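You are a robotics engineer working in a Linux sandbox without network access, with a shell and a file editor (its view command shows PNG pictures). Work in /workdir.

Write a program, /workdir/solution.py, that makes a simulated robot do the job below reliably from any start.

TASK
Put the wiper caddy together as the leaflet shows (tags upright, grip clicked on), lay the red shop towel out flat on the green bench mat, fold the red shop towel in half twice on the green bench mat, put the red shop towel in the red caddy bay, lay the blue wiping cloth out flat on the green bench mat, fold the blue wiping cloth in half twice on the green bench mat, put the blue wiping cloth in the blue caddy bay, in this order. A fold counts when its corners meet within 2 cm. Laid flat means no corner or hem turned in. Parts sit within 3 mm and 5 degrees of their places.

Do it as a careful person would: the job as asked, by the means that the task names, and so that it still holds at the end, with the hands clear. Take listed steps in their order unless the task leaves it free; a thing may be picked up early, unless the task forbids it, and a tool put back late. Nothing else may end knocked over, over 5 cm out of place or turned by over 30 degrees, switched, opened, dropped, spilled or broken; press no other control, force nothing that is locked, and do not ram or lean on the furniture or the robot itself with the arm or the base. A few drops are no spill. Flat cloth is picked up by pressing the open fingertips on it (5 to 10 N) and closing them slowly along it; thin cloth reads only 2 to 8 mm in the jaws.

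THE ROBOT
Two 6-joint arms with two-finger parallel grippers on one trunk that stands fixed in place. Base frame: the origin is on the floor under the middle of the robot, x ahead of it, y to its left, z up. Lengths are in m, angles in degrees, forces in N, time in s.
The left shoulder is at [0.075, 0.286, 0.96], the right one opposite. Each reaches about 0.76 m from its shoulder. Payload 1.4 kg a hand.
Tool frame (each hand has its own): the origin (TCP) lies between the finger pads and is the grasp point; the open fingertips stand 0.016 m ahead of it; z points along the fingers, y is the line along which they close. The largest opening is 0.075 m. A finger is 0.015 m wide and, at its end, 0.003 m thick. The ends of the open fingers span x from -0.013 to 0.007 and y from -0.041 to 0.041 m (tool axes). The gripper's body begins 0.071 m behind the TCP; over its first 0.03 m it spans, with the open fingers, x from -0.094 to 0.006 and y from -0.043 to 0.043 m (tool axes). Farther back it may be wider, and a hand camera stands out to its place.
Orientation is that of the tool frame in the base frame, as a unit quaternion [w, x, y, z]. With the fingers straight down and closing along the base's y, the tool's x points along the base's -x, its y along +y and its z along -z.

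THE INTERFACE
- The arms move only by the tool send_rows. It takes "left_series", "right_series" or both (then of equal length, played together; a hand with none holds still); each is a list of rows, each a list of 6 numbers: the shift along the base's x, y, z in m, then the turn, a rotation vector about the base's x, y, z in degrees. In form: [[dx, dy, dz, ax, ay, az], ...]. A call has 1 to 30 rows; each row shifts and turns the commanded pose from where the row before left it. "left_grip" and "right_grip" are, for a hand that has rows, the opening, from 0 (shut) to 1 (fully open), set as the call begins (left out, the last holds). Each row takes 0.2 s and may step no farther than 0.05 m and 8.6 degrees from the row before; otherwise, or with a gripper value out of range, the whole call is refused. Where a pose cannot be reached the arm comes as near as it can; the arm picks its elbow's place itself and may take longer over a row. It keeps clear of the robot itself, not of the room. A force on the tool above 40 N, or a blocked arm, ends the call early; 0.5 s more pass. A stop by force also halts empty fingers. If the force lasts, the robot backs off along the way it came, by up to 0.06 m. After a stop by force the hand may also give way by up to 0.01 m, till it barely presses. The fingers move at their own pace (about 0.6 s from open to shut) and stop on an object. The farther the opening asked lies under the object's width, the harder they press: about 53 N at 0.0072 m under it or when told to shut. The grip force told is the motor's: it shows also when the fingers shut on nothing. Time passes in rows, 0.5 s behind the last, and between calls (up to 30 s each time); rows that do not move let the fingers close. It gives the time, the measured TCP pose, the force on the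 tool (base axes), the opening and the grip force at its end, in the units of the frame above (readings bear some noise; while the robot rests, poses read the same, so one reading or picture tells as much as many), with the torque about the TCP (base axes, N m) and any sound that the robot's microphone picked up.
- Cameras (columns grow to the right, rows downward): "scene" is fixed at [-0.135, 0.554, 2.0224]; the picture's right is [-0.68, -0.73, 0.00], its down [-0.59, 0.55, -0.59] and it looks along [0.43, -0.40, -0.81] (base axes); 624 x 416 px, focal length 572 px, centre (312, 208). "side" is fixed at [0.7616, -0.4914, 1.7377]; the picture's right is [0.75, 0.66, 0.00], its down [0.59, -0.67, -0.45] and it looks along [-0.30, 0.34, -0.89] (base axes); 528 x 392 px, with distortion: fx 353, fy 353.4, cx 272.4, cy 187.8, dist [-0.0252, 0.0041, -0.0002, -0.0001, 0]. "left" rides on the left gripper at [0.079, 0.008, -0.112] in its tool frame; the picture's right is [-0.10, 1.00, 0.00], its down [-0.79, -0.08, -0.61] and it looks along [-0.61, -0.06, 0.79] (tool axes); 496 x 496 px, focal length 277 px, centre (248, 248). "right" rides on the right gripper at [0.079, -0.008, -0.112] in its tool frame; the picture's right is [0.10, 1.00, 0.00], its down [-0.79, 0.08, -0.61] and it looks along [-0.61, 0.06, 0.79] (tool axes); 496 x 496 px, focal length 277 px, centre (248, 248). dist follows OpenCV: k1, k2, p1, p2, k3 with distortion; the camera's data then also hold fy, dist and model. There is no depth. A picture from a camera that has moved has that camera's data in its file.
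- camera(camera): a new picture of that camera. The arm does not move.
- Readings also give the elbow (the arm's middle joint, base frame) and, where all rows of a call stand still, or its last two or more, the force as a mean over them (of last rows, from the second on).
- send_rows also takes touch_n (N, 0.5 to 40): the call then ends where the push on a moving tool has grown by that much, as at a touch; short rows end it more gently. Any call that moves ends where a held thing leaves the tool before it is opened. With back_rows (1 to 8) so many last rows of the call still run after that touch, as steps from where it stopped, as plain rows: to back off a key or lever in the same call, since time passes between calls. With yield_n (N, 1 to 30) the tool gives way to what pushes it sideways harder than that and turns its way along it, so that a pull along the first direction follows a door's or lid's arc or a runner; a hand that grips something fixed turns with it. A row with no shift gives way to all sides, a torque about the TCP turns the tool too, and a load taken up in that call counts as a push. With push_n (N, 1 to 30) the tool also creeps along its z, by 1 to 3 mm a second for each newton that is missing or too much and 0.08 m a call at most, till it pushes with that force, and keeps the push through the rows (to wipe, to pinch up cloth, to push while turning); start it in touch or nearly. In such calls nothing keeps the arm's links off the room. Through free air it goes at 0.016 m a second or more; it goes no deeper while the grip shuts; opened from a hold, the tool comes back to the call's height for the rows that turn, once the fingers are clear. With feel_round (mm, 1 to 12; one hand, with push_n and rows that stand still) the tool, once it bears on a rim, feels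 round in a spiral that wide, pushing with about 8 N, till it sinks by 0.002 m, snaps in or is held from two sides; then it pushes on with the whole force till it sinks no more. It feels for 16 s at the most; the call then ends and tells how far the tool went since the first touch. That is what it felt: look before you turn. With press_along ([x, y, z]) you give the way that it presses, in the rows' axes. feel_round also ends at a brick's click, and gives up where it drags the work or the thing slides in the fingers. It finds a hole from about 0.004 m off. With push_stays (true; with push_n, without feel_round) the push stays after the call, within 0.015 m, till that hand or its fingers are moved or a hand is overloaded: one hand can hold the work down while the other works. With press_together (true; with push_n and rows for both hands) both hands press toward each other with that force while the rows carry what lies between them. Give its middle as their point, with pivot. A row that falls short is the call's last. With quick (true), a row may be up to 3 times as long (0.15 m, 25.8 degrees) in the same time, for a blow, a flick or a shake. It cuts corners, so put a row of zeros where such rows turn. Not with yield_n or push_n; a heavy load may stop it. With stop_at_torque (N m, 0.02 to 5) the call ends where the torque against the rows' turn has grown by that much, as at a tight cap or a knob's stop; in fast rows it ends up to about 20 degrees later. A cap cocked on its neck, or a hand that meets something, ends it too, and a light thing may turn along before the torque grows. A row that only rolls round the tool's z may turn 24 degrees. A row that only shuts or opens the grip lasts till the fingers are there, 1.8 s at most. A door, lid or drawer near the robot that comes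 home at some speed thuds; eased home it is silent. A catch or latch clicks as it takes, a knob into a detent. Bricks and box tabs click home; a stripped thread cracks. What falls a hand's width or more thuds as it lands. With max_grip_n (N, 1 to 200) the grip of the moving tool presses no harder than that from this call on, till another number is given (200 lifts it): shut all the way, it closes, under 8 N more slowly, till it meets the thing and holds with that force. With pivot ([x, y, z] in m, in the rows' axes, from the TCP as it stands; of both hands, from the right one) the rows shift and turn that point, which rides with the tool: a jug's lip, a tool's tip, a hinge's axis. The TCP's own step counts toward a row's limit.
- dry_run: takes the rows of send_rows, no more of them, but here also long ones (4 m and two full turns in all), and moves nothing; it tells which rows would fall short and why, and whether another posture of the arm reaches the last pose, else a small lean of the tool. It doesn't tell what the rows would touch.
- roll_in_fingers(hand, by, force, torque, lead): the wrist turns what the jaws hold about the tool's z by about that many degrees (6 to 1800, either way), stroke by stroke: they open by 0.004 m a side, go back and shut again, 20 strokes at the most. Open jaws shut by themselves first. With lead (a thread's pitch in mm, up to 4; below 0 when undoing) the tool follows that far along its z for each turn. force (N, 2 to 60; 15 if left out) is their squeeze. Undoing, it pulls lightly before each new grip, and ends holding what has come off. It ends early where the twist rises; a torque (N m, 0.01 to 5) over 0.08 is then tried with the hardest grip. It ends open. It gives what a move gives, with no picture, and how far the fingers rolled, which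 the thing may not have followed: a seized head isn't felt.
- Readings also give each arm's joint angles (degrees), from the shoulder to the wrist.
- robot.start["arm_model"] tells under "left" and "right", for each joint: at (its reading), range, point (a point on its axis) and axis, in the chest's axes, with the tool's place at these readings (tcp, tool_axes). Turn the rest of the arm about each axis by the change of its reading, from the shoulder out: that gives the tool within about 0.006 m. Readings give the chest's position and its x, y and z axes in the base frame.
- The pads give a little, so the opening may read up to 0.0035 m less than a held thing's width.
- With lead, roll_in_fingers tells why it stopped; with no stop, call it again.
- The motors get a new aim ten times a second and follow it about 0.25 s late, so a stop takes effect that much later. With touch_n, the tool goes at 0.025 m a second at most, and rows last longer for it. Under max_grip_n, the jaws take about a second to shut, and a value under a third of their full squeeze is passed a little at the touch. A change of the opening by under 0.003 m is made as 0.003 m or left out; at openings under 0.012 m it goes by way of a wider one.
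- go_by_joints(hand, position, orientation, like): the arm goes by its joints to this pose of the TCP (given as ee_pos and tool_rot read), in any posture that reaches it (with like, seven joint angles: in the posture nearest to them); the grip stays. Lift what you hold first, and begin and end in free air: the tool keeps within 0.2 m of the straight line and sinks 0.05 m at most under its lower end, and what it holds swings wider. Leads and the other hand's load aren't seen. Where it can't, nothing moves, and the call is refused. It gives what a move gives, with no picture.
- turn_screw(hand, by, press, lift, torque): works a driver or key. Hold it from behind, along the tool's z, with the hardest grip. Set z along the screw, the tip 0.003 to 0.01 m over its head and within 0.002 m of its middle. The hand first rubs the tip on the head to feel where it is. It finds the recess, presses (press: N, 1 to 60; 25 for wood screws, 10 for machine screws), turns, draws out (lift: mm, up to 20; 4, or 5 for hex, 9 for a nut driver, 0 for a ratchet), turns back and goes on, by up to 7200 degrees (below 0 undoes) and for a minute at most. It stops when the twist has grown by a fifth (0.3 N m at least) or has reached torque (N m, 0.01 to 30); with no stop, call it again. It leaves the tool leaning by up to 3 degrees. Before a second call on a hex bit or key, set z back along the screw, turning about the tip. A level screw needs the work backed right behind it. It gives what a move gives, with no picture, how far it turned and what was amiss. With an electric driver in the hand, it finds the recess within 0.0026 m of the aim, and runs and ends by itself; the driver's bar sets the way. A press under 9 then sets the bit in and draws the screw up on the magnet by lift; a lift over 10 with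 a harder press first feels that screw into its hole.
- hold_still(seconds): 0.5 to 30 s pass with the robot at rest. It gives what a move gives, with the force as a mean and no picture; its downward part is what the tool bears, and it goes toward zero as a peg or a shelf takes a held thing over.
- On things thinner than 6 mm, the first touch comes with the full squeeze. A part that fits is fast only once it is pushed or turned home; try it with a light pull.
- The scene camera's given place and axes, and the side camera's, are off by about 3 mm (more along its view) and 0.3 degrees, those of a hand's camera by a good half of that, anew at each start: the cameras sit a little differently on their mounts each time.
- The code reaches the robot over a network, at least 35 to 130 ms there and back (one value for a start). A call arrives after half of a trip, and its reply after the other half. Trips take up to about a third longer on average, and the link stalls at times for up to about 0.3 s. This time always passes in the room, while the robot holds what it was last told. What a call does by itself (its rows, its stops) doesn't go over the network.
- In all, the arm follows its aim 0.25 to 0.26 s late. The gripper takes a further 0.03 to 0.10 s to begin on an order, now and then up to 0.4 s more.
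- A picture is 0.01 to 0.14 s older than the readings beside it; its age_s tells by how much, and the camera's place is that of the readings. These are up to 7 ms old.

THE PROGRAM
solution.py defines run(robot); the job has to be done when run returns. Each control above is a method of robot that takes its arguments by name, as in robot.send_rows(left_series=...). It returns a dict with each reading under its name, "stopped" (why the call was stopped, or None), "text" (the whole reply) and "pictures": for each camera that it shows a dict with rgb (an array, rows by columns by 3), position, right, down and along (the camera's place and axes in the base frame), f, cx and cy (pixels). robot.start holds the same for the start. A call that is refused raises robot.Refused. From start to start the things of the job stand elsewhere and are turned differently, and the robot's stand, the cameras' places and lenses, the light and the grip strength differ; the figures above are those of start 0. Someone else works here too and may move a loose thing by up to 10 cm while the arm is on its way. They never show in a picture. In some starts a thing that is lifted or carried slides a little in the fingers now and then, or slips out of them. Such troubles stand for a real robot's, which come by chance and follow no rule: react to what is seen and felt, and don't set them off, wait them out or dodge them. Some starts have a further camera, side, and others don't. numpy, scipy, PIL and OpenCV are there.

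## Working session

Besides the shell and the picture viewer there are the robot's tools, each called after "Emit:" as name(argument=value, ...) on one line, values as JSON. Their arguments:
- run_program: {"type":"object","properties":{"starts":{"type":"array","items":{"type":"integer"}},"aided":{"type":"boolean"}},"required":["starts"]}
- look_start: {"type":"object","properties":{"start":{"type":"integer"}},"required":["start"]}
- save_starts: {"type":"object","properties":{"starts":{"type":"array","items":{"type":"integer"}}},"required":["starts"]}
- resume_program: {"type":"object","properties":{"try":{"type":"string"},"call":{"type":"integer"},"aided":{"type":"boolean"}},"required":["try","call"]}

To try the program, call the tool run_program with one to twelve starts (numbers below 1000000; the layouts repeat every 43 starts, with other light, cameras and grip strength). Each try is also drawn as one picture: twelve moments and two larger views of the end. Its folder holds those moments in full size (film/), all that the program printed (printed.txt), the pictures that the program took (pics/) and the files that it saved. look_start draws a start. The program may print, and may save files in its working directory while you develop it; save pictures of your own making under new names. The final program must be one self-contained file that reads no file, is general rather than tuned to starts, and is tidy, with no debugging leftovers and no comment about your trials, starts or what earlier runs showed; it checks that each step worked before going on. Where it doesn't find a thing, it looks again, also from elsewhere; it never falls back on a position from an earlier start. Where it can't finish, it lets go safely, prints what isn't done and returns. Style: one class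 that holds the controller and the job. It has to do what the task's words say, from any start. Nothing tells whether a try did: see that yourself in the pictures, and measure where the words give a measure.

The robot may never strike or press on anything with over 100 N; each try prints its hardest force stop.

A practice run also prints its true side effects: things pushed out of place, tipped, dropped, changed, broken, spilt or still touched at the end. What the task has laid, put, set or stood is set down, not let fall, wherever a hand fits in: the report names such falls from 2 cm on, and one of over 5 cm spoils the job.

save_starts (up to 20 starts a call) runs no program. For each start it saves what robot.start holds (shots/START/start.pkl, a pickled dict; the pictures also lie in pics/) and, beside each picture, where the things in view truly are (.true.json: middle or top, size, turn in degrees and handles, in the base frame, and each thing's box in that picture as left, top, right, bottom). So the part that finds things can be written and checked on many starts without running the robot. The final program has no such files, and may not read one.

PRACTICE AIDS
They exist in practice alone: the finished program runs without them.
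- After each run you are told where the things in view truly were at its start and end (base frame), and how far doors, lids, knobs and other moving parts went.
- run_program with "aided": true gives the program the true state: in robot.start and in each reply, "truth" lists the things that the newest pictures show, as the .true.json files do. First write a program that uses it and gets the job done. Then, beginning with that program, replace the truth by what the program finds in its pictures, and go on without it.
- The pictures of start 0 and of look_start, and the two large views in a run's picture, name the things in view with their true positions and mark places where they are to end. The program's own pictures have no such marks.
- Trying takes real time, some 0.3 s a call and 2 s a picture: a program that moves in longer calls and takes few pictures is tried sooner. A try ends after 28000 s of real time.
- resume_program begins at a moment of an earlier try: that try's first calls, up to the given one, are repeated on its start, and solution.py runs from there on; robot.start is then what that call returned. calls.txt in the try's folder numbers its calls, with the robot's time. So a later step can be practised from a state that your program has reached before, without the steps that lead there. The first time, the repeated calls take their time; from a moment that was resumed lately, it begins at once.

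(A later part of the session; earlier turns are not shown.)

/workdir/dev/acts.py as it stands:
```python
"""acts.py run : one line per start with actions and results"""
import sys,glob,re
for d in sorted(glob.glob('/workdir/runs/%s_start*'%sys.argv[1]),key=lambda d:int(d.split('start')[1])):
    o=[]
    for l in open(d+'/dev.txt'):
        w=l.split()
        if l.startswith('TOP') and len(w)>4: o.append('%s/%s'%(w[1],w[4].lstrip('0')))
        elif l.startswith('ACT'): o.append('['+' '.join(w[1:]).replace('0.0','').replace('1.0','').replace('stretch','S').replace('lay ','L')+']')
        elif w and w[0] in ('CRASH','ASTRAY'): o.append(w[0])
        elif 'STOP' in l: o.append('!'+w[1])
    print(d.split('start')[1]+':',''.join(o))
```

```bash
cd /workdir; cat src/40_cloth.py src/50_fold.py
```

```text
    # ------------------------------------------------------------ finding and pinching cloth

    def survey(self, colour):
        """The shape of a cloth on the mat, from both hands' cameras."""
        self.move({hand: self.within_reach(hand, (np.array([-0.13, 0.13 * SIDE[hand], 0.33]),
                                                  hand_rotation(-20 * SIDE[hand])), 4.0) for hand in HANDS},
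                  openings=dict.fromkeys(HANDS, 0.0))
        views = [self.look(hand) for hand in HANDS]
        if views[1]['caddy moved']:
            self.find_caddy()
        return self.whole_cloth(colour, views)

    def whole_cloth(self, colour, views):
        """The cloth's shape, with further looks at whatever part of it the views miss; None if it is nowhere
        to be seen but on its bay's floor, which has its colour."""
        places = [(-0.08, 0.33), (0.17, 0.33), (0.0, 0.0), self.caddy[0][:2], (0.05, 0.45), (0.2, 0.1)]
        alike = [box_corners(bay_floor(self.caddy, colour), np.r_[2 * PATCH_HALF, 0]),
                 box_corners(self.seat_of(colour + ' tag'), PART_SIZE[colour + ' tag'])]
        for place in places + [None]:
            cloth = cloth_shape(colour, [{**view, colour: view[colour] > covered(view, alike)} for view in views])
            if place is None or cloth and len(cloth['unseen']) < 4:
                return cloth
            if cloth:
                place = 0.7 * cloth['unseen'][len(cloth['unseen']) // 2] + 0.3 * cloth['middle']
            hand = 'left' if place[1] > -0.02 else 'right'
            self.move({hand: self.view_pose(hand, at_height(place, 0), 0.4), OTHER[hand]: self.park_pose(OTHER[hand])})
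            views.append(self.look(hand))

    @staticmethod
    def on_cloth(point, rotation):
        """The pose at which the fingertips' lowest edge lies on flat cloth at a point."""
        height = CLOTH_TOP + max(-0.007 * rotation[2, 0], 0.013 * rotation[2, 0])
        return at_height(point, height) - FINGERTIP * rotation[:, 2], rotation

    def over_cloth(self, hand, point, height, yaw, lean, tilt=np.zeros(3)):
        """A pose with the fingertips at a height over flat cloth, leaning less where the trunk is in the way."""
        for lean in np.arange(lean, -31, -5):
            pose = shifted(self.on_cloth(point, tipped(tilt) @ hand_rotation(yaw, lean)), height * Z)
            pose = self.within_reach(hand, pose, 2.0, FINGERTIP)
            if self.trunk_gap(hand, pose) > 0.027:
                break
        return pose

    def stances(self, hand, choices, opening):
        """For choices of (cost, yaw, points): the ways to set both fingertips level on the cloth
        at those points, as (cost, poses, the arm's balls at each), cheapest first."""
        found = []
        for (cost, yaw, points), lean in itertools.product(choices, range(-30, 51, 10)):
            poses = [self.on_cloth(point, hand_rotation(yaw, lean)) for point in points]
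            if arm_joints(hand, compose(self.bench, poses[0]))[1] > -0.2:
                room = min(self.room(hand, pose) for pose in poses)
                if room > 3:
                    found.append((cost + (lean / 22) ** 2 + max(0, 12 - room) / 10, poses))
        clear = ((cost, poses, [self.balls(hand, pose) for pose in poses])
                 for cost, poses in sorted(found, key=lambda stance: stance[0])
                 if all(self.trunk_gap(hand, pose) > 0.035 and self.gap_to_things(hand, pose, opening) > 0.008 for pose in poses))
        return list(itertools.islice(clear, 45))

    def pinch_stances(self, hand, cloth, target, width, yaw=None):
        """The stances for pinching near a target, with the ridge along yaw if that is given."""
        ahead = self.bearing(hand, at_height(target, 0))
        first = ahead if yaw is None else ahead + wrap(yaw - ahead, 180)
        choices = []
        for off in range(-165, 181, 15):
            spot = pinch_spot(cloth, target, first + off, width)
            cost = length(spot - target) / 0.012 + abs(off) / 120 + (0 if yaw is None else abs(wrap(off, 180)) / 14)
            choices.append((cost, first + off, [spot]))
        return self.stances(hand, choices, width)

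    @staticmethod
    def best_stance(stances, gap=0.03):
        """Of each hand's stances the cheapest that keep the arms apart: their poses (None if there are none) and cost."""
        for chosen in sorted(itertools.product(*stances.values()), key=lambda chosen: sum(stance[0] for stance in chosen)):
            if len(chosen) == 1 or min(map(ball_gap, chosen[0][2], chosen[1][2])) > gap:
                return {hand: stance[1] for hand, stance in zip(stances, chosen)}, sum(stance[0] for stance in chosen)
        return None, np.inf

    def stroke(self, paths, opening, force):
        """Press the fingertips on the cloth at the first of each hand's poses, and slide it through the others."""
        say('STROKE', opening, {h: self.wrist_state(h, p[0]).round().tolist() for h, p in paths.items()})
        self.plan({hand: path[0] for hand, path in paths.items()})
        ways = {hand: unit(path[-1][0] - path[0][0]) for hand, path in paths.items()}
        if not self.hover({hand: shifted(path[0], -0.015 * ways[hand]) for hand, path in paths.items()}, opening):
            return False
        trail = {hand: self.trail(hand) for hand in paths}
        self.press({hand: path[0] for hand, path in paths.items()}, force)
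        say('STROKE on', [((self.pose(h)[0] - paths[h][0][0]) * 1000).round() for h in paths])
        self.move({hand: [shifted(self.pushing(hand, pose, force * (0.9 * ways[hand] - Z)), trail[hand]) for pose in path[1:]]
                   for hand, path in paths.items()}, speed=0.06)
        lack = {hand: np.clip((path[-1][0] - self.pose(hand)[0]) @ ways[hand], 0, 0.015) for hand, path in paths.items()}
        if max(lack.values()) > 0.003:
            self.move({hand: shifted(self.aim(hand), lack[hand] * ways[hand]) for hand in paths}, speed=0.05)
        say('STROKE off', [((self.pose(h)[0] - paths[h][-1][0]) * 1000).round() for h in paths])
        self.lift_off(paths)
        return True

    def lift_off(self, hands):
        self.move({hand: [shifted(self.pose(hand), rise * Z) for rise in (0.012, 0.06)] for hand in hands}, speed=0.12)

    def hover(self, poses, opening):
        """Bring the hands to just above poses on the bench."""
        height = max(0.1, min(self.pose(hand)[0][2] for hand in poses) - 0.18)
        return self.move({hand: [shifted(pose, height * Z), shifted(pose, 0.014 * Z)] for hand, pose in poses.items()},
                         openings=dict.fromkeys(poses, opening), max_grip_n=200)

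    def holds_cloth(self, hands):
        return all(0.0008 < self.opening(hand) < 0.025 for hand in hands)

    def press(self, poses, force):
        """Set the fingertips down at the poses and press on the bench."""
        trail = {hand: self.aim(hand)[0] - self.pose(hand)[0] for hand in poses}
        return self.move({hand: [shifted(pose, trail[hand]), shifted(self.pushing(hand, pose, -force * Z), trail[hand])]
                          for hand, pose in poses.items()}, speed=0.035)

    def pinch(self, poses, middle, width=PINCH_WIDTH):
        """Press the open fingertips on the cloth and close them, after a miss again nearer its middle;
        tells whether every hand has caught it."""
        poses, empty = dict(poses), list(poses)
        if not self.hover(poses, width):
            return False
        for attempt in range(3):
            self.press({hand: poses[hand] for hand in empty}, PINCH_FORCE)
            self.set_fingers(dict.fromkeys(empty, 0.0))
            empty = [hand for hand in poses if not self.holds_cloth([hand])]
            if not empty or attempt == 2:
                break
            self.move({hand: shifted(poses[hand], 0.02 * Z) for hand in empty}, openings=dict.fromkeys(empty, 0.015))
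            for hand in empty:
                poses[hand] = shifted(poses[hand], 0.006 * unit(at_height(middle - poses[hand][0][:2], 0)))
            self.move({hand: [shifted(poses[hand], rise * Z) for rise in (0.03, 0.014)] for hand in empty},
                      openings=dict.fromkeys(empty, width + 0.004 * attempt))
        self.move({hand: shifted(pose, 0.03 * Z) for hand, pose in poses.items()}, speed=0.1, openings=dict.fromkeys(poses, 0.0))
        return self.holds_cloth(poses)

    def let_go(self, hands, width=0.03):
        self.set_fingers(dict.fromkeys(hands, width))
        self.shift(hands, 0.08 * Z)

    def put_down(self, hands):
        """Give up a grip: lower whatever cloth the hands hold, and let go of it."""
        self.move({hand: shifted(self.pose(hand), (0.012 - self.tips(hand)[2]) * Z) for hand in hands}, speed=0.08)
        self.let_go(hands)
        return False

    # ------------------------------------------------------------ spreading a cloth

    def draw_out(self, cloth):
        """Lift a heap by a jutting corner and trail it across the mat; gives the places where it was let go."""
        hand = 'left' if cloth['middle'][1] > 0.0 else 'right'
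        choices = []
        for corner in cloth['corners']:
            for cost, poses, _ in self.pinch_stances(hand, cloth, corner['point'] + 0.02 * corner['inward'], 0.05)[:1]:
                merit = length(corner['point'] - cloth['middle']) + 0.06 * corner_merit(corner) - 0.012 * cost
                choices.append((merit + self.random.normal(0, 0.005), poses))
        choices = choices or self.pinch_stances(hand, cloth, cloth['middle'], 0.05)[:1]
        if not choices:
            raise RuntimeError(f"the {cloth['colour']} cloth is out of reach")
        return self.trail_over_mat(hand, max(choices, key=lambda choice: choice[0])[1][0], cloth['middle'])

    def trail_over_mat(self, hand, pose, middle):
        """Pinch a cloth with one hand and trail it across the mat; gives the places where it was let go."""
        self.park(OTHER[hand])
        self.plan({hand: pose})
        if self.pinch({hand: pose}, middle, 0.05):
            side = SIDE[hand]
            route = [at_height(0.6 * middle + 0.4 * pose[0][:2], 0.4), (0, -0.13 * side, 0.41),
                     (0, 0.12 * side, 0.06), (0, 0.01 + 0.15 * side, 0.026)]
            self.move({hand: [self.reach_down(hand, point) for point in route]})
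        self.let_go([hand], 0.05)
        return [self.tips(hand)[:2]]

    def plan_lay(self, cloth, handled):
        """Both hands' poses for pinching the ends of a hem, one not handled just now if possible,
        and the way along x (1 or -1) that this hem faces; the poses are None if there is no such pair."""
        hems = [(merit * 0.45 ** sum(any(length(end['point'] - place) < 0.07 for place in handled) for end in ends), *ends)
                for merit, *ends in likely_hems(cloth)]
        best, plan = 0, (None, 0)
        swing = 100 if cloth['area'] < 0.045 or hem_faults(cloth)[2][1::2].min() > 0.015 else 55
        for merit, a, b in sorted(hems, key=lambda hem: -hem[0])[:5]:
            along = unit(b['point'] - a['point'])
            inward = np.array([-along[1], along[0]])
            ends = [end['point'] + 0.018 * end['inward'] + (PINCH_WIDTH / 2 + OVERHANG - 0.013) * inward for end in (a, b)]
            for left, right in (ends, ends[::-1]):
                if merit > best and abs(wrap(heading(left - right) - 90)) < swing:
                    poses, cost = self.best_stance({
                        'left': self.pinch_stances('left', cloth, left, PINCH_WIDTH, heading(right - left)),
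                        'right': self.pinch_stances('right', cloth, right, PINCH_WIDTH, heading(left - right))})
                    if merit / (1 + 0.1 * cost) > best:
                        best = merit / (1 + 0.1 * cost)
                        plan = {hand: path[0] for hand, path in poses.items()}, np.sign(cross(inward, right - left))
        return plan

    def lay_out(self, cloth, grips, way):
        """Lift the cloth by the ends of a hem, pull that taut and trail the cloth onto the mat. The hands then
        draw back, so that the hem comes to lie outward. Gives the places where the cloth was let go."""
        self.plan(grips)
        if not self.pinch(grips, cloth['middle']):
            self.put_down(HANDS)
            return [pose[0][:2] for pose in grips.values()]
        line = self.tips('left') - self.tips('right')
        swing = wrap(90 - heading(line))
        yaws = {hand: np.clip(self.wrist_state(hand, grips[hand])[3] + swing + 28 * SIDE[hand], -85, 85) - 28 * SIDE[hand]
                for hand in HANDS}
        leans = {'left': 16 * (yaws['left'] < -60), 'right': 6 * (yaws['right'] > 60)}
        landing = np.array([np.clip(self.bench[0][0] + way * 0.16, 0.245, 0.58) - self.bench[0][0],
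                            max(0, length(line) - 0.24) / 2, 0])
        ahead, hanging, width = way * X, CLOTH_SIDE - PINCH_WIDTH - OVERHANG, min(length(line), 0.3)
        trail = dict.fromkeys(HANDS, 0)

        def step(back, height, tilt=0):
            return {hand: shifted(self.over_cloth(hand, landing - back * ahead + SIDE[hand] * width / 2 * Y, height,
                                                  yaws[hand], leans[hand], tilt * ahead), trail[hand]) for hand in HANDS}

        self.follow([{hand: shifted(self.aim(hand), 0.08 * Z) for hand in HANDS}, step(0.22, hanging + 0.07)])
        trail = {hand: self.trail(hand) * [1, 0, 1] for hand in HANDS}
        for _ in range(5):
            width += 0.025
            self.follow([step(0.22, hanging + 0.07)], speed=0.1)
            reached = length(self.tips('left') - self.tips('right'))
            if width - reached > 0.015 or width > 0.3:
                break
        width = reached + 0.012
        say('PINCH width', round(reached, 3), [self.opening(hand) for hand in HANDS], way, yaws)
        laid = self.follow([step(0.24, hanging + 0.015), step(0.195, hanging - 0.02), step(0.025, 0.035, -15), step(0, 0.018, -15),
                            step(0.014, 0.008, -12), step(0.022, 0.005, -6), step(0.03, 0.004)], speed=0.16)
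        if not laid:
            self.put_down(HANDS)
        elif reached > 0.215 and max(map(self.opening, HANDS)) < 0.0032:
            trail, width = dict.fromkeys(HANDS, 0), reached
            self.press(step(0.03, 0), 3)
            self.set_fingers(dict.fromkeys(HANDS, PINCH_WIDTH + 0.004))
            self.lift_off(HANDS)
        else:
            say('NOWIPE')
            self.let_go(HANDS)
        return [np.array([0.11 * way, 0.12 * side]) for side in (1, -1)]

    def stretch(self, cloth, way, drag=0.0):
        """Slide the hem that faces this way along x outward, keeping it taut, until the cloth is drawn tight
        and then dragged so much farther; tells whether the hands could do that."""
        first, second, third, fourth = np.roll(hem_faults(cloth)[0], 2 - int(way), 0)
        sides = [second - first, third - second, fourth - third, first - fourth]
        turned = np.mean([wrap(heading(side), 90) for side in sides])
< truncated lines 245-297 >
...    handled, way = self.draw_out(cloth), 0
            elif whole and way and self.smooth(cloth, way, strokes):
                strokes += 1
            else:
                grips, way = self.plan_lay(cloth, handled)
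                say('ACT lay', int(way))
                handled, strokes = self.lay_out(cloth, grips, way) if grips else self.draw_out(cloth), 0
            cloth = self.survey(colour) or self.fetch_back(colour)
        raise RuntimeError(f'the {colour} cloth does not come to lie flat')

    # ------------------------------------------------------------ folding and stowing

    def fold_once(self, cloth):
        """Lift the flat cloth by the middle of its left and right hems, and trail it onto the mat away from the robot."""
        corners = cloth_corners(cloth)
        ends = {'left': corners[:2].mean(0) - [0.002, 0], 'right': corners[2:].mean(0) - [0.002, 0]}
        inward = {hand: unit(ends[OTHER[hand]] - ends[hand]) for hand in HANDS}
        grips = self.best_stance({hand: self.stances(hand, [(0, heading(inward[hand]), [ends[hand] + 0.017 * inward[hand]])], PINCH_WIDTH)
                                  for hand in HANDS})[0]
        if grips is None:
            return False
        self.plan({hand: path[0] for hand, path in grips.items()})
        if not self.pinch({hand: path[0] for hand, path in grips.items()}, cloth['middle']):
            return self.put_down(HANDS)
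        width = length(self.tips('left') - self.tips('right'))
        hanging, spine = (CLOTH_SIDE - PINCH_WIDTH) / 2, np.clip(0.455 - self.bench[0][0], -0.02, 0.12)
        trail = dict.fromkeys(HANDS, 0)

        def step(along, height, tilt=0, stretch=0.012):
            return {hand: shifted(self.over_cloth(hand, (spine + along, 0.015 + SIDE[hand] * (width + stretch) / 2), height,
                                                  -90 * SIDE[hand], 11 + 7 * SIDE[hand], tilt * X), trail[hand]) for hand in HANDS}

        self.follow([{hand: shifted(self.aim(hand), 0.11 * Z) for hand in HANDS}, step(-hanging - 0.045, hanging + 0.02)], speed=0.12)
        self.shot('up1')
        trail = {hand: self.trail(hand) * [1, 0, 1] for hand in HANDS}
        self.follow([step(-hanging - 0.04, hanging + 0.006), step(0.01 - hanging, hanging - 0.015),
                     step(-0.03, 0.03, 35), step(0, 0.006, 35)], speed=0.1)
        held = self.holds_cloth(HANDS)
        self.follow([step(0, 0.009, 35, 0)], openings=dict.fromkeys(HANDS, 0.016), rest=1)
        self.follow([step(0.02, 0.025, 35, 0), step(0.02, 0.1, 18, 0)], speed=0.1)
        return held

    def take_hems(self, colour, hem, ahead):
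        """Pinch the hems of the strip with the right hand; gives the place, or None if that failed. A pinch catches
        only the layer that the fingertips stand on, so they first push the upper hem back off the lower one."""
        def at(inside, height=0.0):
            return self.over_cloth('right', hem + inside * ahead, height, heading(ahead), 20)

        self.hover({'right': at(HEM_HOLD)}, PINCH_WIDTH)
        aim = hem_edges(self.picture('right'), colour, hem, ahead)[0] + HEM_HOLD + 0.0015
        for _ in range(9):
            if abs(aim) > 0.03:
                break
            trail = self.trail('right')
            self.press({'right': at(aim)}, 2.5)
            off = self.pose('right')[0] - at(0)[0]
            inside = off @ ahead
            lower, upper = hem_edges(self.picture('right'), colour, hem + np.clip(off[2], -0.003, 0.002) * Z, ahead)
            depth, step = inside - lower, upper - lower
            say('PINCH probe', *(np.round(np.array([depth, step, lower, off[2], off[1], aim]) * 1000, 1)))
            if step < HEM_STEP - 0.003 and depth < step + 0.004:
                aim += step + 0.006 - depth
            elif step < HEM_STEP - 0.003:
                goal = inside + HEM_STEP + 0.001 - step
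                self.move({'right': shifted(self.pushing('right', at(goal), 2 * (0.6 * ahead - Z)), trail)}, speed=0.04)
                lack = (at(goal)[0] - self.pose('right')[0]) @ ahead
                if lack > 0.0025:
                    self.shift(['right'], lack * ahead, speed=0.04)
                say('PINCH push', round(lack * 1000, 1), round((at(goal)[0] - self.pose('right')[0]) @ ahead * 1000, 1))
                aim = min(aim, lower + HEM_HOLD + 0.005)
            elif not HEM_HOLD - 0.0018 < depth < step - 0.0015:
                aim += 0.7 * (HEM_HOLD - depth)
            else:
                self.move({'right': shifted(self.pushing('right', at(inside), -PINCH_FORCE * Z), trail)}, speed=0.05)
                self.set_fingers({'right': 0.0})
                self.move({'right': at(inside, 0.025)}, speed=0.08, openings={'right': 0.0})
                view = self.picture('right')
                below = hem + (lower + 0.004) * ahead + np.linspace(-0.01, 0.01, 9)[:, None] * np.cross(Z, ahead)
                say('PINCHH', self.opening('right'), sample(view[colour], project(view, below))); self.corners('hem')
                if self.holds_cloth(['right']) and sample(view[colour], project(view, below)).mean() < 0.3:
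                    return hem + inside * ahead
                if self.holds_cloth(['right']):
                    break
            self.move({'right': [shifted(self.pose('right'), 0.01 * Z), at(aim - 0.006, 0.012)]},
                      speed=0.08, openings={'right': PINCH_WIDTH})
        self.put_down(['right'])
        return None

    def fold_again(self, cloth):
        """Lift the strip by the middle of its hems and of its spine, and trail it onto the mat toward the right."""
        corners = np.c_[cloth_corners(cloth), np.full(4, CLOTH_TOP)]
        left = unit(corners[0] + corners[1] - corners[2] - corners[3])
        ahead, yaw = np.cross(left, Z), heading(left) - 90
        stances = self.stances('left', [(0, yaw, [corners[::3].mean(0) - 0.028 * ahead])], PINCH_WIDTH)
        if not stances:
            return False
        far = stances[0][1][0]
        self.park('left')
        hem = self.take_hems(cloth['colour'], corners[1:3].mean(0), ahead)
        if hem is None:
            return False
        turns = sorted(itertools.product(range(0, 61, 5), range(0, 46, 5), range(-30, 31, 15)),
                       key=lambda choice: np.hypot(choice[0], choice[1] - 20) + 0.7 * abs(choice[2]))
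        aside = (shifted(self.on_cloth(hem, tipped(-tilt * left) @ hand_rotation(yaw + skew, lean)), 0.005 * Z)
                 for tilt, lean, skew in turns)
        aside = next((pose for pose in aside if self.room('right', pose) > 2 and self.arm_gap({'right': pose, 'left': far}) > 0.014
                      and self.trunk_gap('right', pose) > 0.025 and self.gap_to_things('right', pose, 0) > 0.008), None)
        if aside is None:
            say('PINCH no room')
            return self.put_down(['right'])
        self.move({'right': [shifted(self.aim('right'), -0.01 * Z), aside],
                   'left': [shifted(far, 0.03 * ahead + 0.15 * left + 0.15 * Z), shifted(far, 0.015 * ahead + 0.05 * left + 0.03 * Z)]},
                  openings={'left': PINCH_WIDTH + 0.002})
        self.move({'left': shifted(far, 0.016 * Z)}, speed=0.1)
        for attempt in range(3):
            self.press({'left': far}, PINCH_FORCE + 1)
            self.set_fingers({'left': 0.0})
            if self.holds_cloth(['left']):
                break
            self.move({'left': shifted(far, 0.02 * Z)}, speed=0.1)
            self.move({'left': shifted(far, 0.016 * Z)}, openings={'left': PINCH_WIDTH + 0.008}, rest=1)
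        say('PINCHS', self.opening('left'), self.wrist_state('right', aside).round(), self.wrist_state('left', far).round(), self.wrist_state('left', self.pose('left')).round()); self.shot('spine', ['left'])
        if not self.holds_cloth(HANDS):
            return self.put_down(HANDS)
        width, middle = length(self.tips('right') - self.tips('left')), (self.tips('right') + self.tips('left')) / 2
        hanging, end = (CLOTH_SIDE - PINCH_WIDTH) / 2, 0.02

        def step(along, height, tilt, stretch=self.taut):
            return {'right': self.over_cloth('right', (middle[0] - (width + stretch) / 2, end - along), height, 0, 20, -tilt * Y),
                    'left': self.over_cloth('left', (middle[0] + (width + stretch) / 2, end - along), height, 0, 2, (45 - tilt) * Y)}

        held = self.follow([step(end - middle[1], 0.03, 30), step(end - middle[1], 0.11, 30), step(-hanging - 0.05, hanging + 0.02, 30)],
                           speed=0.1, openings=dict.fromkeys(HANDS, 0.0))
        self.shot('up2', ['right'])
        if not (held and self.follow([step(-hanging - 0.045, hanging + 0.006, 30), step(0.015 - hanging, hanging - 0.02, 35),
                                      step(-0.03, 0.03, 55), step(0, 0.008, 55)], speed=0.1)):
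            return self.put_down(HANDS)
        say('PINCH down', [self.wrist_state(h, self.pose(h)).round() for h in HANDS], self.arm_gap({}), self.gap_to_things('right', self.pose('right'), 0.02))
        held = self.holds_cloth(HANDS)
        self.follow([step(0, 0.011, 55, 0)], openings=dict.fromkeys(HANDS, 0.02), rest=1)
        self.follow([step(0.025, 0.025, 55, 0), step(0.025, 0.1, 40, 0)], speed=0.1)
        return held

    def scoop(self, cloth):
        """Slide a finger of the right hand under the spine of the folded cloth and grip all its layers."""
        corners = np.c_[cloth_corners(cloth), np.full(4, MAT_TOP)]
        left = unit(corners[0] + corners[1] - corners[2] - corners[3])
        spine = corners[2:].mean(0) - SCOOP_ASIDE * np.cross(left, Z)

        def blade(inside, height, tilt, opening=0.05):
            rotation = tipped(-tilt * left) @ hand_rotation(heading(left) - 90)
            return spine + inside * left + height * Z + rotation @ [0, opening / 2 + 0.003, -FINGERTIP - 0.002], rotation

        tilt = next((tilt for tilt in range(66, 44, -3) if self.room('right', blade(-0.007, 0, tilt)) > 2
                     and self.gap_to_things('right', blade(-0.007, 0, tilt), 0.05) > 0.004), None)
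        if tilt is None:
            return False
        self.park('left')
        self.move({'right': [blade(-0.007, 0.09, tilt), blade(-0.007, 0.008, tilt)]}, openings={'right': 0.05}, max_grip_n=200)
        trail = self.trail('right')
        self.move({'right': shifted(blade(-0.007, -0.003, tilt), trail)}, speed=0.03)
        off = self.pose('right')[0] - blade(-0.007, 0, tilt)[0]
        say('PINCH scoop', tilt, trail, off); self.shot('scoop', ['right'])
        trail[2] += off[2]
        self.move({'right': [shifted(blade(inside, height, tilt), trail) for inside, height in ((-0.004, 0.0015), (self.deep, 0.003))]}, speed=0.06)
        self.shot('in', ['right'])
        self.move({'right': shifted(blade(self.deep, 0.014, tilt - 8), trail)}, speed=0.06)
        self.move({'right': shifted(blade(self.deep + 0.002, 0.026, tilt - 16, 0.0), trail)}, speed=0.05, openings={'right': 0.0}, rest=1)
        say('PINCHE', self.opening('right')); self.shot('shut', ['right'])
        return self.holds_cloth(['right']) or self.put_down(['right'])

    def stow(self, cloth):
        """Carry the folded cloth by its spine, and trail it over the wall into its bay."""
        def step(y, height, tilt):
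            point = carried(self.caddy, [BAY_X[cloth['colour']] - SCOOP_ASIDE, y, 0])
            return {'right': self.over_cloth('right', point, height, heading(self.caddy[1][:, 0]), 6, -tilt * self.caddy[1][:, 1])}

        if not self.scoop(cloth):
            return False
        self.empty_bays = [bay for bay in self.empty_bays if bay != cloth['colour']]
        held = self.follow([step(0.28, 0.07, 40), step(0.19, 0.13, 35), step(0.11, 0.14, 35)], speed=0.12)
        self.shot('over', ['right', 'scene'])
        held = held and self.follow([step(0.06, 0.115, 40), step(0.015, 0.075, 40)], speed=0.08)
        self.shot('rim', ['right', 'scene'])
        held = held and self.follow([step(-0.015, 0.04, 38), step(-0.04, 0.022, 33)], speed=0.06) and self.holds_cloth(['right'])
        self.shot('down', ['right', 'scene'])
        self.set_fingers({'right': 0.017})
        self.move({'right': [shifted(self.aim('right'), rise * Z - 0.012 * self.caddy[1][:, 1]) for rise in (0.022, 0.14)]}, speed=0.1)
        return held

    def lies_in_bay(self, colour):
        """Whether the cloth is seen to lie folded within its bay."""
        floor = bay_floor(self.caddy, colour)
        self.move({'right': self.view_pose('right', floor[0], 0.36, heading(floor[1][:, 0]), 0)}, openings={'right': 0.0})
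        view = self.look('right')
        tag = covered(view, [box_corners(self.seat_of(colour + ' tag'), PART_SIZE[colour + ' tag'])])
        cloth = cloth_shape(colour, [{**view, colour: view[colour] > tag}])
        if cloth is None:
            return False
        outline = carried(inverse(floor), np.c_[cloth['outline'], np.zeros(len(cloth['outline']))])[:, :2]
        say('BAY', outline.min(0), outline.max(0), cloth['area']); self.corners('bay')
        return np.all(abs(outline) < [0.097, 0.105]) and np.ptp(outline[:, 0]) < 0.175 and 0.0175 < cloth['area'] < 0.028

    def fetch_back(self, colour):
        """Take a cloth out of its bay and onto the mat; gives it as it then lies."""
        for attempt in range(3):
            middle = bay_floor(self.caddy, colour)[0][:2] + 0.015 * attempt * Y[:2]
            for _, poses, _ in self.stances('right', [(0, yaw, [middle]) for yaw in range(-180, 180, 15)], 0.05)[:1]:
                self.trail_over_mat('right', poses[0], middle)
            cloth = self.survey(colour)
            if cloth:
                return cloth
        raise RuntimeError(f'the {colour} cloth is not to be found')

    def put_away(self, colour):
        """Lay a cloth flat, fold it twice and put it in its bay. A step that leaves the cloth as it was
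        is tried once more; where one comes out wrong, the cloth is laid flat again."""
        cloth, folds, tries, misses = self.whole_cloth(colour, []), 0, 0, 0
        while misses < FOLD_MISSES:
            if folds == 0:
                self.pics = False
                cloth = self.spread(cloth or self.fetch_back(colour))
                self.pics = True
            say('ACT', ('fold1', 'fold2', 'stow')[folds])
            done = (self.fold_once, self.fold_again, self.stow)[folds](cloth)
            if done and folds == 2 and self.lies_in_bay(colour):
                return
            cloth, slack = self.survey(colour), self.slack + 0.0007 * misses
            if done and folds < 2 and cloth and lies_folded(cloth, folds + 1, slack):
                folds, tries = folds + 1, 0
            elif tries == 0 and cloth and lies_folded(cloth, folds, slack):
                tries, misses = 1, misses + 1
            else:
                folds, tries, misses = 0, 0, misses + 1
        raise RuntimeError(f'the {colour} cloth does not come to lie folded in its bay')
```

```bash
cd /workdir; sed -n 96,160p src/50_fold.py; cat src/60_job.py src/90_run.py; cat exp/r.py
```

```text
        """Slide the hem that faces this way along x outward, keeping it taut, until the cloth is drawn tight
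        and then dragged so much farther; tells whether the hands could do that."""
        first, second, third, fourth = np.roll(hem_faults(cloth)[0], 2 - int(way), 0)
        sides = [second - first, third - second, fourth - third, first - fourth]
        turned = np.mean([wrap(heading(side), 90) for side in sides])
        outward, along = way * toward(turned / 2)[:2], way * toward(turned / 2 + 90)[:2]
        goal = way * np.clip(way * ((third + fourth) / 2 + (CLOTH_SIDE + drag) * outward),
                             [CLOTH_SIDE / 2 - 0.012, -0.016], [MAT_HALF - 0.006, 0.016]) - 0.006 * outward
        for opening in (0.064, 0.0):
            stances = {}
            for hand, tip, end in zip(HANDS[::-int(way)], (first, second), (-along, along)):
                inner = cloth['outline'][length(cloth['outline'] - tip + 0.085 * end).argmin()]
                start = tip + (0.007 + opening / 2) * unit(inner - tip) - 0.006 * outward
                finish = goal + (CLOTH_SIDE / 2 - 0.002 - opening / 2) * end
                points = [start, finish - 0.85 * ((finish - start) @ outward) * outward, finish]
                square = wrap(heading(inner - tip) + 90, 180)
                stances[hand] = self.stances(hand, [(abs(off) / 120, square + off, points)
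                                                    for off in ([0] if opening else range(-105, 106, 15))], opening)
            paths = self.best_stance(stances, 0.017)[0]
            if paths:
                return self.stroke(paths, opening, 5.0 if opening else 3.5)
        return False

    def pull_apart(self, cloth):
        """Slide the ends of the shorter side hem apart until it is tight; tells whether the hands could do that."""
        tips, _, short, _ = hem_faults(cloth)
        tips = tips[:2] if short[0] > short[2] else tips[2:]
        along = unit(tips[1] - tips[0])
        inside = 0.012 * np.array([-along[1], along[0]])
        middle = np.clip(tips.mean(0), [-0.015, -1], [0.015, 1])
        routes = [[tip + inside - 0.006 * end, middle + inside + (CLOTH_SIDE / 2 - 0.004) * end]
                  for tip, end in zip(tips, (-along, along))]
        paths = min((self.best_stance({hand: self.stances(hand, [(abs(yaw) / 150, yaw, route) for yaw in range(-120, 121, 20)], 0.0)
                                       for hand, route in zip(hands, routes)}, 0.017)
                     for hands in (HANDS, HANDS[::-1])), key=lambda choice: choice[1])[0]
        return paths is not None and self.stroke(paths, 0.0, 3.5)

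    def smooth(self, cloth, way, strokes):
        """The next stroke for a cloth that was laid down by the hem that faces this way; tells whether one was made."""
        short = hem_faults(cloth)[2]
        if strokes == 0:
            say('ACT S', int(-way), 4)
            return self.stretch(cloth, -way, 0.012)
        if strokes < 3 and short[::2].max() > 0.01 and self.random.random() < 0.7:
            say('ACT S', 0, 9)
            return self.pull_apart(cloth)
        return strokes == 1 and (say('ACT S', int(way), 4) or self.stretch(cloth, way))

    def spread(self, cloth):
        """Lay a cloth out flat on the mat; gives it as it then lies."""
        colour, handled, way, strokes = cloth['colour'], [], 0, 0
        for _ in range(SPREAD_STEPS):
            if lies_flat(cloth):
                return cloth
            tips, blunt, short, dent = hem_faults(cloth)
            whole = cloth['area'] > 0.042 and blunt.max() < 0.018 and abs(short[1::2]).max() < 0.03
            if abs(cloth['middle']).max() > MAT_HALF:
                handled, way = self.draw_out(cloth), 0
            elif whole and way and self.smooth(cloth, way, strokes):
                strokes += 1
            else:
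                grips, way = self.plan_lay(cloth, handled)
                say('ACT lay', int(way))
                handled, strokes = self.lay_out(cloth, grips, way) if grips else self.draw_out(cloth), 0
            cloth = self.survey(colour) or self.fetch_back(colour)

    # ------------------------------------------------------------ the job

    def withdraw(self):
        """Set down whatever the hands still hold, and take them clear of the work."""
        for hand in HANDS:
            if self.reading[hand + '_grip_force'] > 3 and self.opening(hand) > 0.001:
                self.fly({hand: self.reach_down(hand, [0, 0.08 * SIDE[hand], 0.1])}, CARRY_HEIGHT)
                self.shift([hand], -0.08 * Z, speed=0.05)
                self.let_go([hand], self.opening(hand) + 0.02)
        self.fly({hand: self.park_pose(hand) for hand in HANDS})

    def work(self):
        """Do the steps of the job in their order, and tell which of them are left undone."""
        steps = [('find the mat and the caddy', self.calibrate, ())]
        steps += [(f'fit the {name}', self.assemble, (name,)) for name in PART_SIZE]
        steps += [(f'lay flat, fold and stow the {colour} cloth', self.put_away, (colour,)) for colour in BAY_X]
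        for number, (_, step, arguments) in enumerate(steps):
            try:
                step(*arguments)
            except Exception as trouble:
                print(f'Stopped: {trouble}. Not done:', '; '.join(words for words, _, _ in steps[number:]))
                break
        else:
            print('The caddy is put together and both cloths lie folded in their bays.')
        self.withdraw()


def run(robot):
    CaddyJob(robot).work()
class Late(BaseException): pass
def run(robot):
    j=Dev(robot); j.calibrate(); j.mark('cal'); mock='mock' in os.getcwd()
    s=int(os.getcwd().split('start')[-1]); j.random=np.random.default_rng(s)
    j.taut=(0.0,0.006)[s%2]; say('VAR',j.taut)
    survey=j.survey
    def timed(c):
        r=survey(c)
        if j.reading['time']>1200 and not j.pics and not (r and lies_flat(r)) or j.reading['time']>1380: raise Late
        return r
    Dev.survey=lambda self,c: timed(c)
    for n in PART_SIZE:
        try: j.assemble(n); say('DONE',n,j.reading['time']); j.report(n)
        except RuntimeError as e:
            say('ERR',e); j.mark('err'); j.withdraw(); break
    j.mark('assembled')
    try:
        for col in ('red','blue')[mock:]:
            j.nm=NAME[col]; say('ACT',col); j.put_away(col); say('DONE',col,j.reading['time'])
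    except (Late,RuntimeError) as e:
        say('END',repr(e))
    if mock:
        cloth=survey(col); j.stretch(cloth,1); j.pull_apart(cloth); j.fold_once(cloth); j.fold_again(cloth); j.stow(cloth); j.lies_in_bay(col); Dev.survey=lambda self,c: survey(c); j.fetch_back(col)
        for n in ('grip','divider'):
            P=shifted(resting(n,turn(Z,130)@turn(X,PART_ROLLS[n][0])),np.array([0.1,-0.05,0.002])); j.parts[n]=P; j.slide_clear(n)
            h=j.take_fallen('right',n); j.reading['right_opening']=0.03; j.set_on_mat(n,h,PART_ROLLS[n][0])
            o=CaddyJob.opening; Dev.opening=lambda self,h: 0.06 if h=='left' else PART_SIZE[n][1]
            h=j.hand_over(n); n=='grip' or j.take_anew(n,h); Dev.opening=o; j.parts={}
    j.withdraw()
```

```bash
cd /workdir; python3 dev/acts.py 050; cat dev/sel.py | head -60
```

```text
196: [red]176/.26188/.31[L1]203/.51[L-1]215/.6[L1]230/.77[L-1]244/.84[L1]259/.82[S -1 4]269/1.0[S 0 9]279/.99[S 0 9]289/.99[L-1]306/.87[S 1 4]315/1.0[fold1]327/.53[fold2]353/.26[stow][blue]379/.23391/.37[L-1]408/.39[L1]422/.63[L-1]435/.47[L-1]447/.56[L1]461/.69[L-1]474/.78[L1]488/.82[S -1 4]498/.97[S 1 4]508/.97[L-1]521/.85[S 1 4]531/.96[S 0 9]541/.96[S 0 9]551/.97[L1]566/.84[S -1 4]576/.99[S 1 4]585/.99[L-1]!pinch597/.95[S 1 4]606/.95[S 0 9]616/.99[S 0 9]626/.99[L1]641/.82
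197: [red]168/.25180/.19[L1]195/.29[L1]!follow209/.42[L-1]224/.77[L1]ASTRAY240/.86[L-1]253/.76[S 1 4]262/.94[S -1 4]269/.99[S 0 9]!hover[L1]285/.84[S -1 4]!stroke295/.91[S 0 9]305/.92[S 0 9]315/.96[L-1]328/.83[S 1 4]337/.96[S -1 4]346/1.0[fold1]358/.5[fold2]403/.26[stow][blue]429/.23441/.31[L-1]464/.5[L-1]476/.57[L-1]!follow491/.79[L1]510/.84[S -1 4]520/.97[S 1 4]530/.97[L-1]543/.84[S 1 4]552/.99[fold1]568/.5[L1]583/.51[L-1]596/.51[L1]612/.73[S -1 4]622/.7[S 0 9]632/.8[L-1]646/.86[S 1 4]655/.99[fold1]667/.49[fold2]708/.49[fold2]752/.25[L-1]764/.58
198: [red]170/.26182/.33[L-1]199/.4[L1]214/.64[L1]230/.57[S -1 4]240/.78[L1]256/.77[S -1 4]266/.94[S 0 9]276/.97[fold1]288/.5[fold2]329/.47[L1]344/.52[L-1]363/.46[L1]377/.57[L-1]!lay_out392/.76[S 1 4]401/.93[S 0 9]411/.94[L1]431/.9[S -1 4]441/.97[S 0 9]450/.99[S 0 9]460/.99[L-1]470/.93[L1]490/.83[S -1 4]500/.92[L-1]513/.83[S 1 4]522/.99[S -1 4]531/1.0[S 0 9]540/1.0[L1]555/.83[S -1 4]565/1.0[fold1]581/.51[L1]596/.53[L-1]611/.43[L1]626/.35[L-1]645/.41[L1]660/.7
199: [red]173/.27185/.32[L-1]199/.41[L1]214/.67[L-1]228/.81[S 1 4]236/.89[S 0 9]!hover[L1]247/.87[S -1 4]255/.9[S 0 9]263/.91[S 0 9]271/.92[L-1]285/.86[S 1 4]292/.98[fold1]308/.5[fold2]355/.26[stow][blue]381/.25393/.29[L-1]406/.37[L1]421/.58[L-1]!hover428/.58[L-1]438/.54[L-1]453/.87[S 1 4]460/.98[fold1]472/.51[fold2]522/.27[stow]ASTRAY
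200: [red]170/.33182/.31[L-1]197/.62[L1]211/.72[S -1 4]219/.74[L-1]!lay_out238/.65[S 1 4]246/.8[L1]261/.71[S -1 4]269/.79[L-1]283/.75[S 1 4]291/.83[S 0 9]299/.84[S 0 9]!hover[L1]312/.74[S -1 4]320/.97[S 0 9]328/.96[S 0 9]336/.95[L-1]349/.86[S 1 4]357/.91[S 0 9]365/.97[L1]ASTRAY383/.85[S -1 4]391/.94[S 0 9]399/.95[L-1]412/.85[S 1 4]419/.98[S 0 9]427/.99[L1]440/.82[S -1 4]448/.96[S 1 4]455/.93[S 0 9]463/.92[L-1]476/.88[S 1 4]483/1.0[S -1 4]491/1.0[L1]ASTRAY506/.85[S -1 4]514/.99[S 1 4]522/.99[L-1]535/.85[S 1 4]542/.98[S -1 4]550/.96[S 0 9]558/.98[L1]571/.86[S -1 4]579/.96[fold1]595/.49[L1]610/.54[L-1]623/.88[S 1 4]631/.94[S 0 9]639/.96[fold1]655/.5[fold2]694/.5[fold2]ASTRAY728/.25[stow][blue]754/.28766/.28
201: [red]195/.27207/.21[L-1]219/.26[L1]236/.33[L1]252/.66[S -1 4]260/.7[S 0 9]268/.67[S 0 9]!lift_off276/.7[L-1]294/.72[S 1 4]302/.83[L1]318/.79[S -1 4]326/.94[S 0 9]!lift_off334/.93[L-1]348/.86[S 1 4]356/.9[S -1 4]364/.93[L1]ASTRAY381/.86[S -1 4]389/.97[S 0 9]!lift_off397/.97[S 0 9]405/.98[L-1]418/.83[S 1 4]426/.91[S 0 9]434/.93[S 0 9]442/.94[L1]457/.82[S -1 4]465/.96[S 1 4]474/.99[S 0 9]!lift_off484/.99[L-1]497/.85[S 1 4]505/.91[S 0 9]513/.96[S 0 9]520/.96[L-1]!lay_out534/.87[S 1 4]541/.98[S 0 9]549/.97[S 0 9]557/.97[L1]ASTRAY574/.83[S -1 4]582/.93[S 1 4]ASTRAY593/.93[S 0 9]602/.94[L-1]616/.84[S 1 4]ASTRAY626/.88[L1]641/.81[S -1 4]649/.94[S 0 9]!lift_off659/.95[S 0 9]!lift_off667/.95[L-1]685/.92
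202: ASTRAY[red]178/.29190/.25[L1]205/.4[L-1]217/.6[L1]232/.62[L-1]245/.67[S 1 4]252/.76[S 0 9]260/.76[S 0 9]268/.76[L1]283/.83[S -1 4]293/.98[S 1 4]303/1.0[fold1]315/.53[fold2]345/.26[stow][blue]371/.22383/.29[L-1]396/.38[L1]415/.66[L-1]434/.81[S 1 4]442/.96[S 0 9]449/.97[S 0 9]!hover[L1]463/.83[S -1 4]471/.98[S 0 9]479/.98[L-1]497/.87[S 1 4]504/1.0[fold1]516/.5[fold2]542/.26[L1]557/.51[L1]ASTRAY574/.57[L-1]589/.81[S 1 4]596/.96[S -1 4]604/.96[fold1]620/.52[fold2]642/.27[L1]656/.25[L-1]669/.24[L1]684/.28
203: !fly!fly[red]214/.27226/.25[L-1]239/.77[S 1 4]246/.94[S 0 9]253/.92[L1]268/.85[S -1 4]278/1.0[fold1]290/.49[fold2]!take_hems334/.49[fold2]377/.47[L1]392/.52[L-1]!pinch404/.51[L1]419/.51[L-1]436/.79[S 1 4]443/.89[S -1 4]451/.94[S 0 9]459/.94[L1]478/.8[S -1 4]486/.95[S 0 9]494/.95[L-1]507/.8[S 1 4]514/.93[S -1 4]524/.93[S 0 9]532/.93[L1]547/.87[S -1 4]555/.93[S 1 4]564/.91[S 0 9]!lift_off574/.91[L-1]587/.86[S 1 4]594/.94[S 0 9]602/.95[L1]617/.86[S -1 4]627/.94[S 0 9]634/.95[L-1]!lay_out647/.87[S 1 4]654/.96[S -1 4]661/.96[S 0 9]669/.94[L1]684/.83
215: [red]180/.26192/.27[L-1]207/.38[L1]224/.37[L-1]243/.4[L1]259/.32[L-1]273/.27[L1]289/.26[L1]306/.44[L-1]!follow321/.36[L1]336/.38[L-1]!follow!follow!follow!survey349/.17[L1]!follow!follow!follow!follow!follow!follow365/.21[L-1]378/.36[L1]!follow390/.34[L1]!follow407/.34[L-1]417/.36[L1]!follow!follow!follow430/.22[L-1]!follow!let_go446/.23[L-1]!follow!follow!let_go460/.62[L1]!follow!follow!follow473/.25[L1]!follow!follow!follow486/.25[L1]!follow!follow!follow!follow!follow!follow!follow!survey503/.21[L1]!follow!follow!follow!follow517/.25[L-1]!follow!follow!follow!follow!follow538/.17[L1]!hover547/.18[L1]!follow!follow!follow!survey560/.18[L1]!follow576/.28[L1]!follow593/.28[L1]!follow!follow605/.26[L-1]!follow622/.34
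219: [red]190/.28202/.23[L-1]219/.42[L1]237/.62[L-1]251/.8[S 1 4]258/.99[S -1 4]266/.98[fold1]278/.5[fold2]315/.25[stow][blue]341/.23353/.17[L1]368/.19[L1]385/.36[L-1]403/.55[L1]420/.58[L1]435/.55[L-1]449/.8[S 1 4]457/.85[S -1 4]465/.9[S 0 9]473/.96[L1]!lay_out487/.82[S -1 4]495/.8[S 0 9]502/.86[S 0 9]!hover[L-1]516/.86[S 1 4]523/.98[fold1]535/.51[fold2]578/.27[stow]
223: !fly!fly[red]273/.28285/.25[L-1]299/.67[S 1 4]306/.87[S 0 9]313/.85[S 0 9]320/.85[L1]!lay_out333/.79[S -1 4]340/.89[S 1 4]347/.91[S 0 9]355/.91[L-1]!lay_out368/.8[S 1 4]377/.98[S -1 4]384/.97[L1]!lay_out397/.83[S -1 4]404/.98[S 0 9]411/.98[fold1]423/.49[fold2]447/.46[fold2]489/.44[L1]504/.45[L-1]516/.39[L1]535/.49[L-1]!lay_out549/.75[S 1 4]556/.9[S 0 9]563/.9[L1]!lay_out578/.35[L-1]591/.57[L1]606/.67[L-1]618/.46[L1]632/.53[L-1]644/.32[L1]663/.41[L-1]675/.72[L1]689/.75
226: [red]188/.25200/.23[L1]215/.46[L-1]228/.66[L1]241/.79[L-1]!pinch251/.78[L1]263/.68[S -1 4]271/.91[L-1]!lay_out284/.74[L1]298/.81[S -1 4]306/.98[S 0 9]314/.98[L-1]327/.83[S 1 4]335/.84[S 0 9]342/.88[S 0 9][L1]355/.82[S -1 4]363/.97[S 1 4]371/.97[S 0 9]!hover[L-1]385/.83[S 1 4]392/.99[fold1]404/.51[fold2]430/.23[L1]443/.26[L-1]!let_go458/.53[L1]473/.79[S -1 4]481/.98[S 1 4]489/.96[S 0 9]496/.98[L-1]509/.84[S 1 4]516/.98[fold1]528/.5[fold2]564/.47[L-1]578/.82[S 1 4]585/.89[S 0 9]593/.9[L-1]607/.8[S 1 4]614/.96[S -1 4]622/.99[L-1]635/.86[S 1 4]642/.94[S 0 9]!hover[L1]656/.81
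"""sel.py step cols run:start:n,n ... : chosen rectified surveys"""
from tops import *
ims=[]
for a in sys.argv[3:]:
    r,s,ns=a.split(':'); run='%s_start%s'%(r,s); V=views(run,False); C=dict(allp('/workdir/runs/%s/cloths.pkl'%run)); P=dict(allp('/workdir/runs/%s/plans.pkl'%run))
    want=[]
    for q in ns.split(','):
        lo,hi=(q.split('-')*2)[:2]; want+=[n for n in C if int(lo)<=n<=int(hi)]
    for n in want:
        c=C[n]; m=c['middle'] if c['area']<0.03 else np.zeros(2); h=0.1 if c['area']<0.03 else 0.18
        im,px=topview([V[k] for k in c['ns']],m-h,m+h-1e-6,float(sys.argv[1])*h/0.18); nm=NAME[c['colour']]; im=np.clip(im*1.2,0,255).astype(np.uint8)
        if nm in V[n]['truth']:
            for p in true(V[n],nm,'own_corners'): cv2.circle(im,px(p),2,(0,255,255) if p[2]>0.0045 else (0,0,0),-1)
        for h,pose in P.get(n,{}).items(): cv2.line(im,px(carried(pose,[0,0.016,0.016])),px(carried(pose,[0,-0.016,0.016])),(0,255,0),1)
        ims.append(label(im,'%s/%d %.2f'%(s,n,V[n]['truth'].get(nm,{}).get('lies_open',0))))
cv2.imwrite('/workdir/v/a.png',montage(ims,int(sys.argv[2])))
```

```bash
cd /workdir/dev; python3 sel.py 0.0013 7 050:201:310-690
```

```text
(no output)
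```

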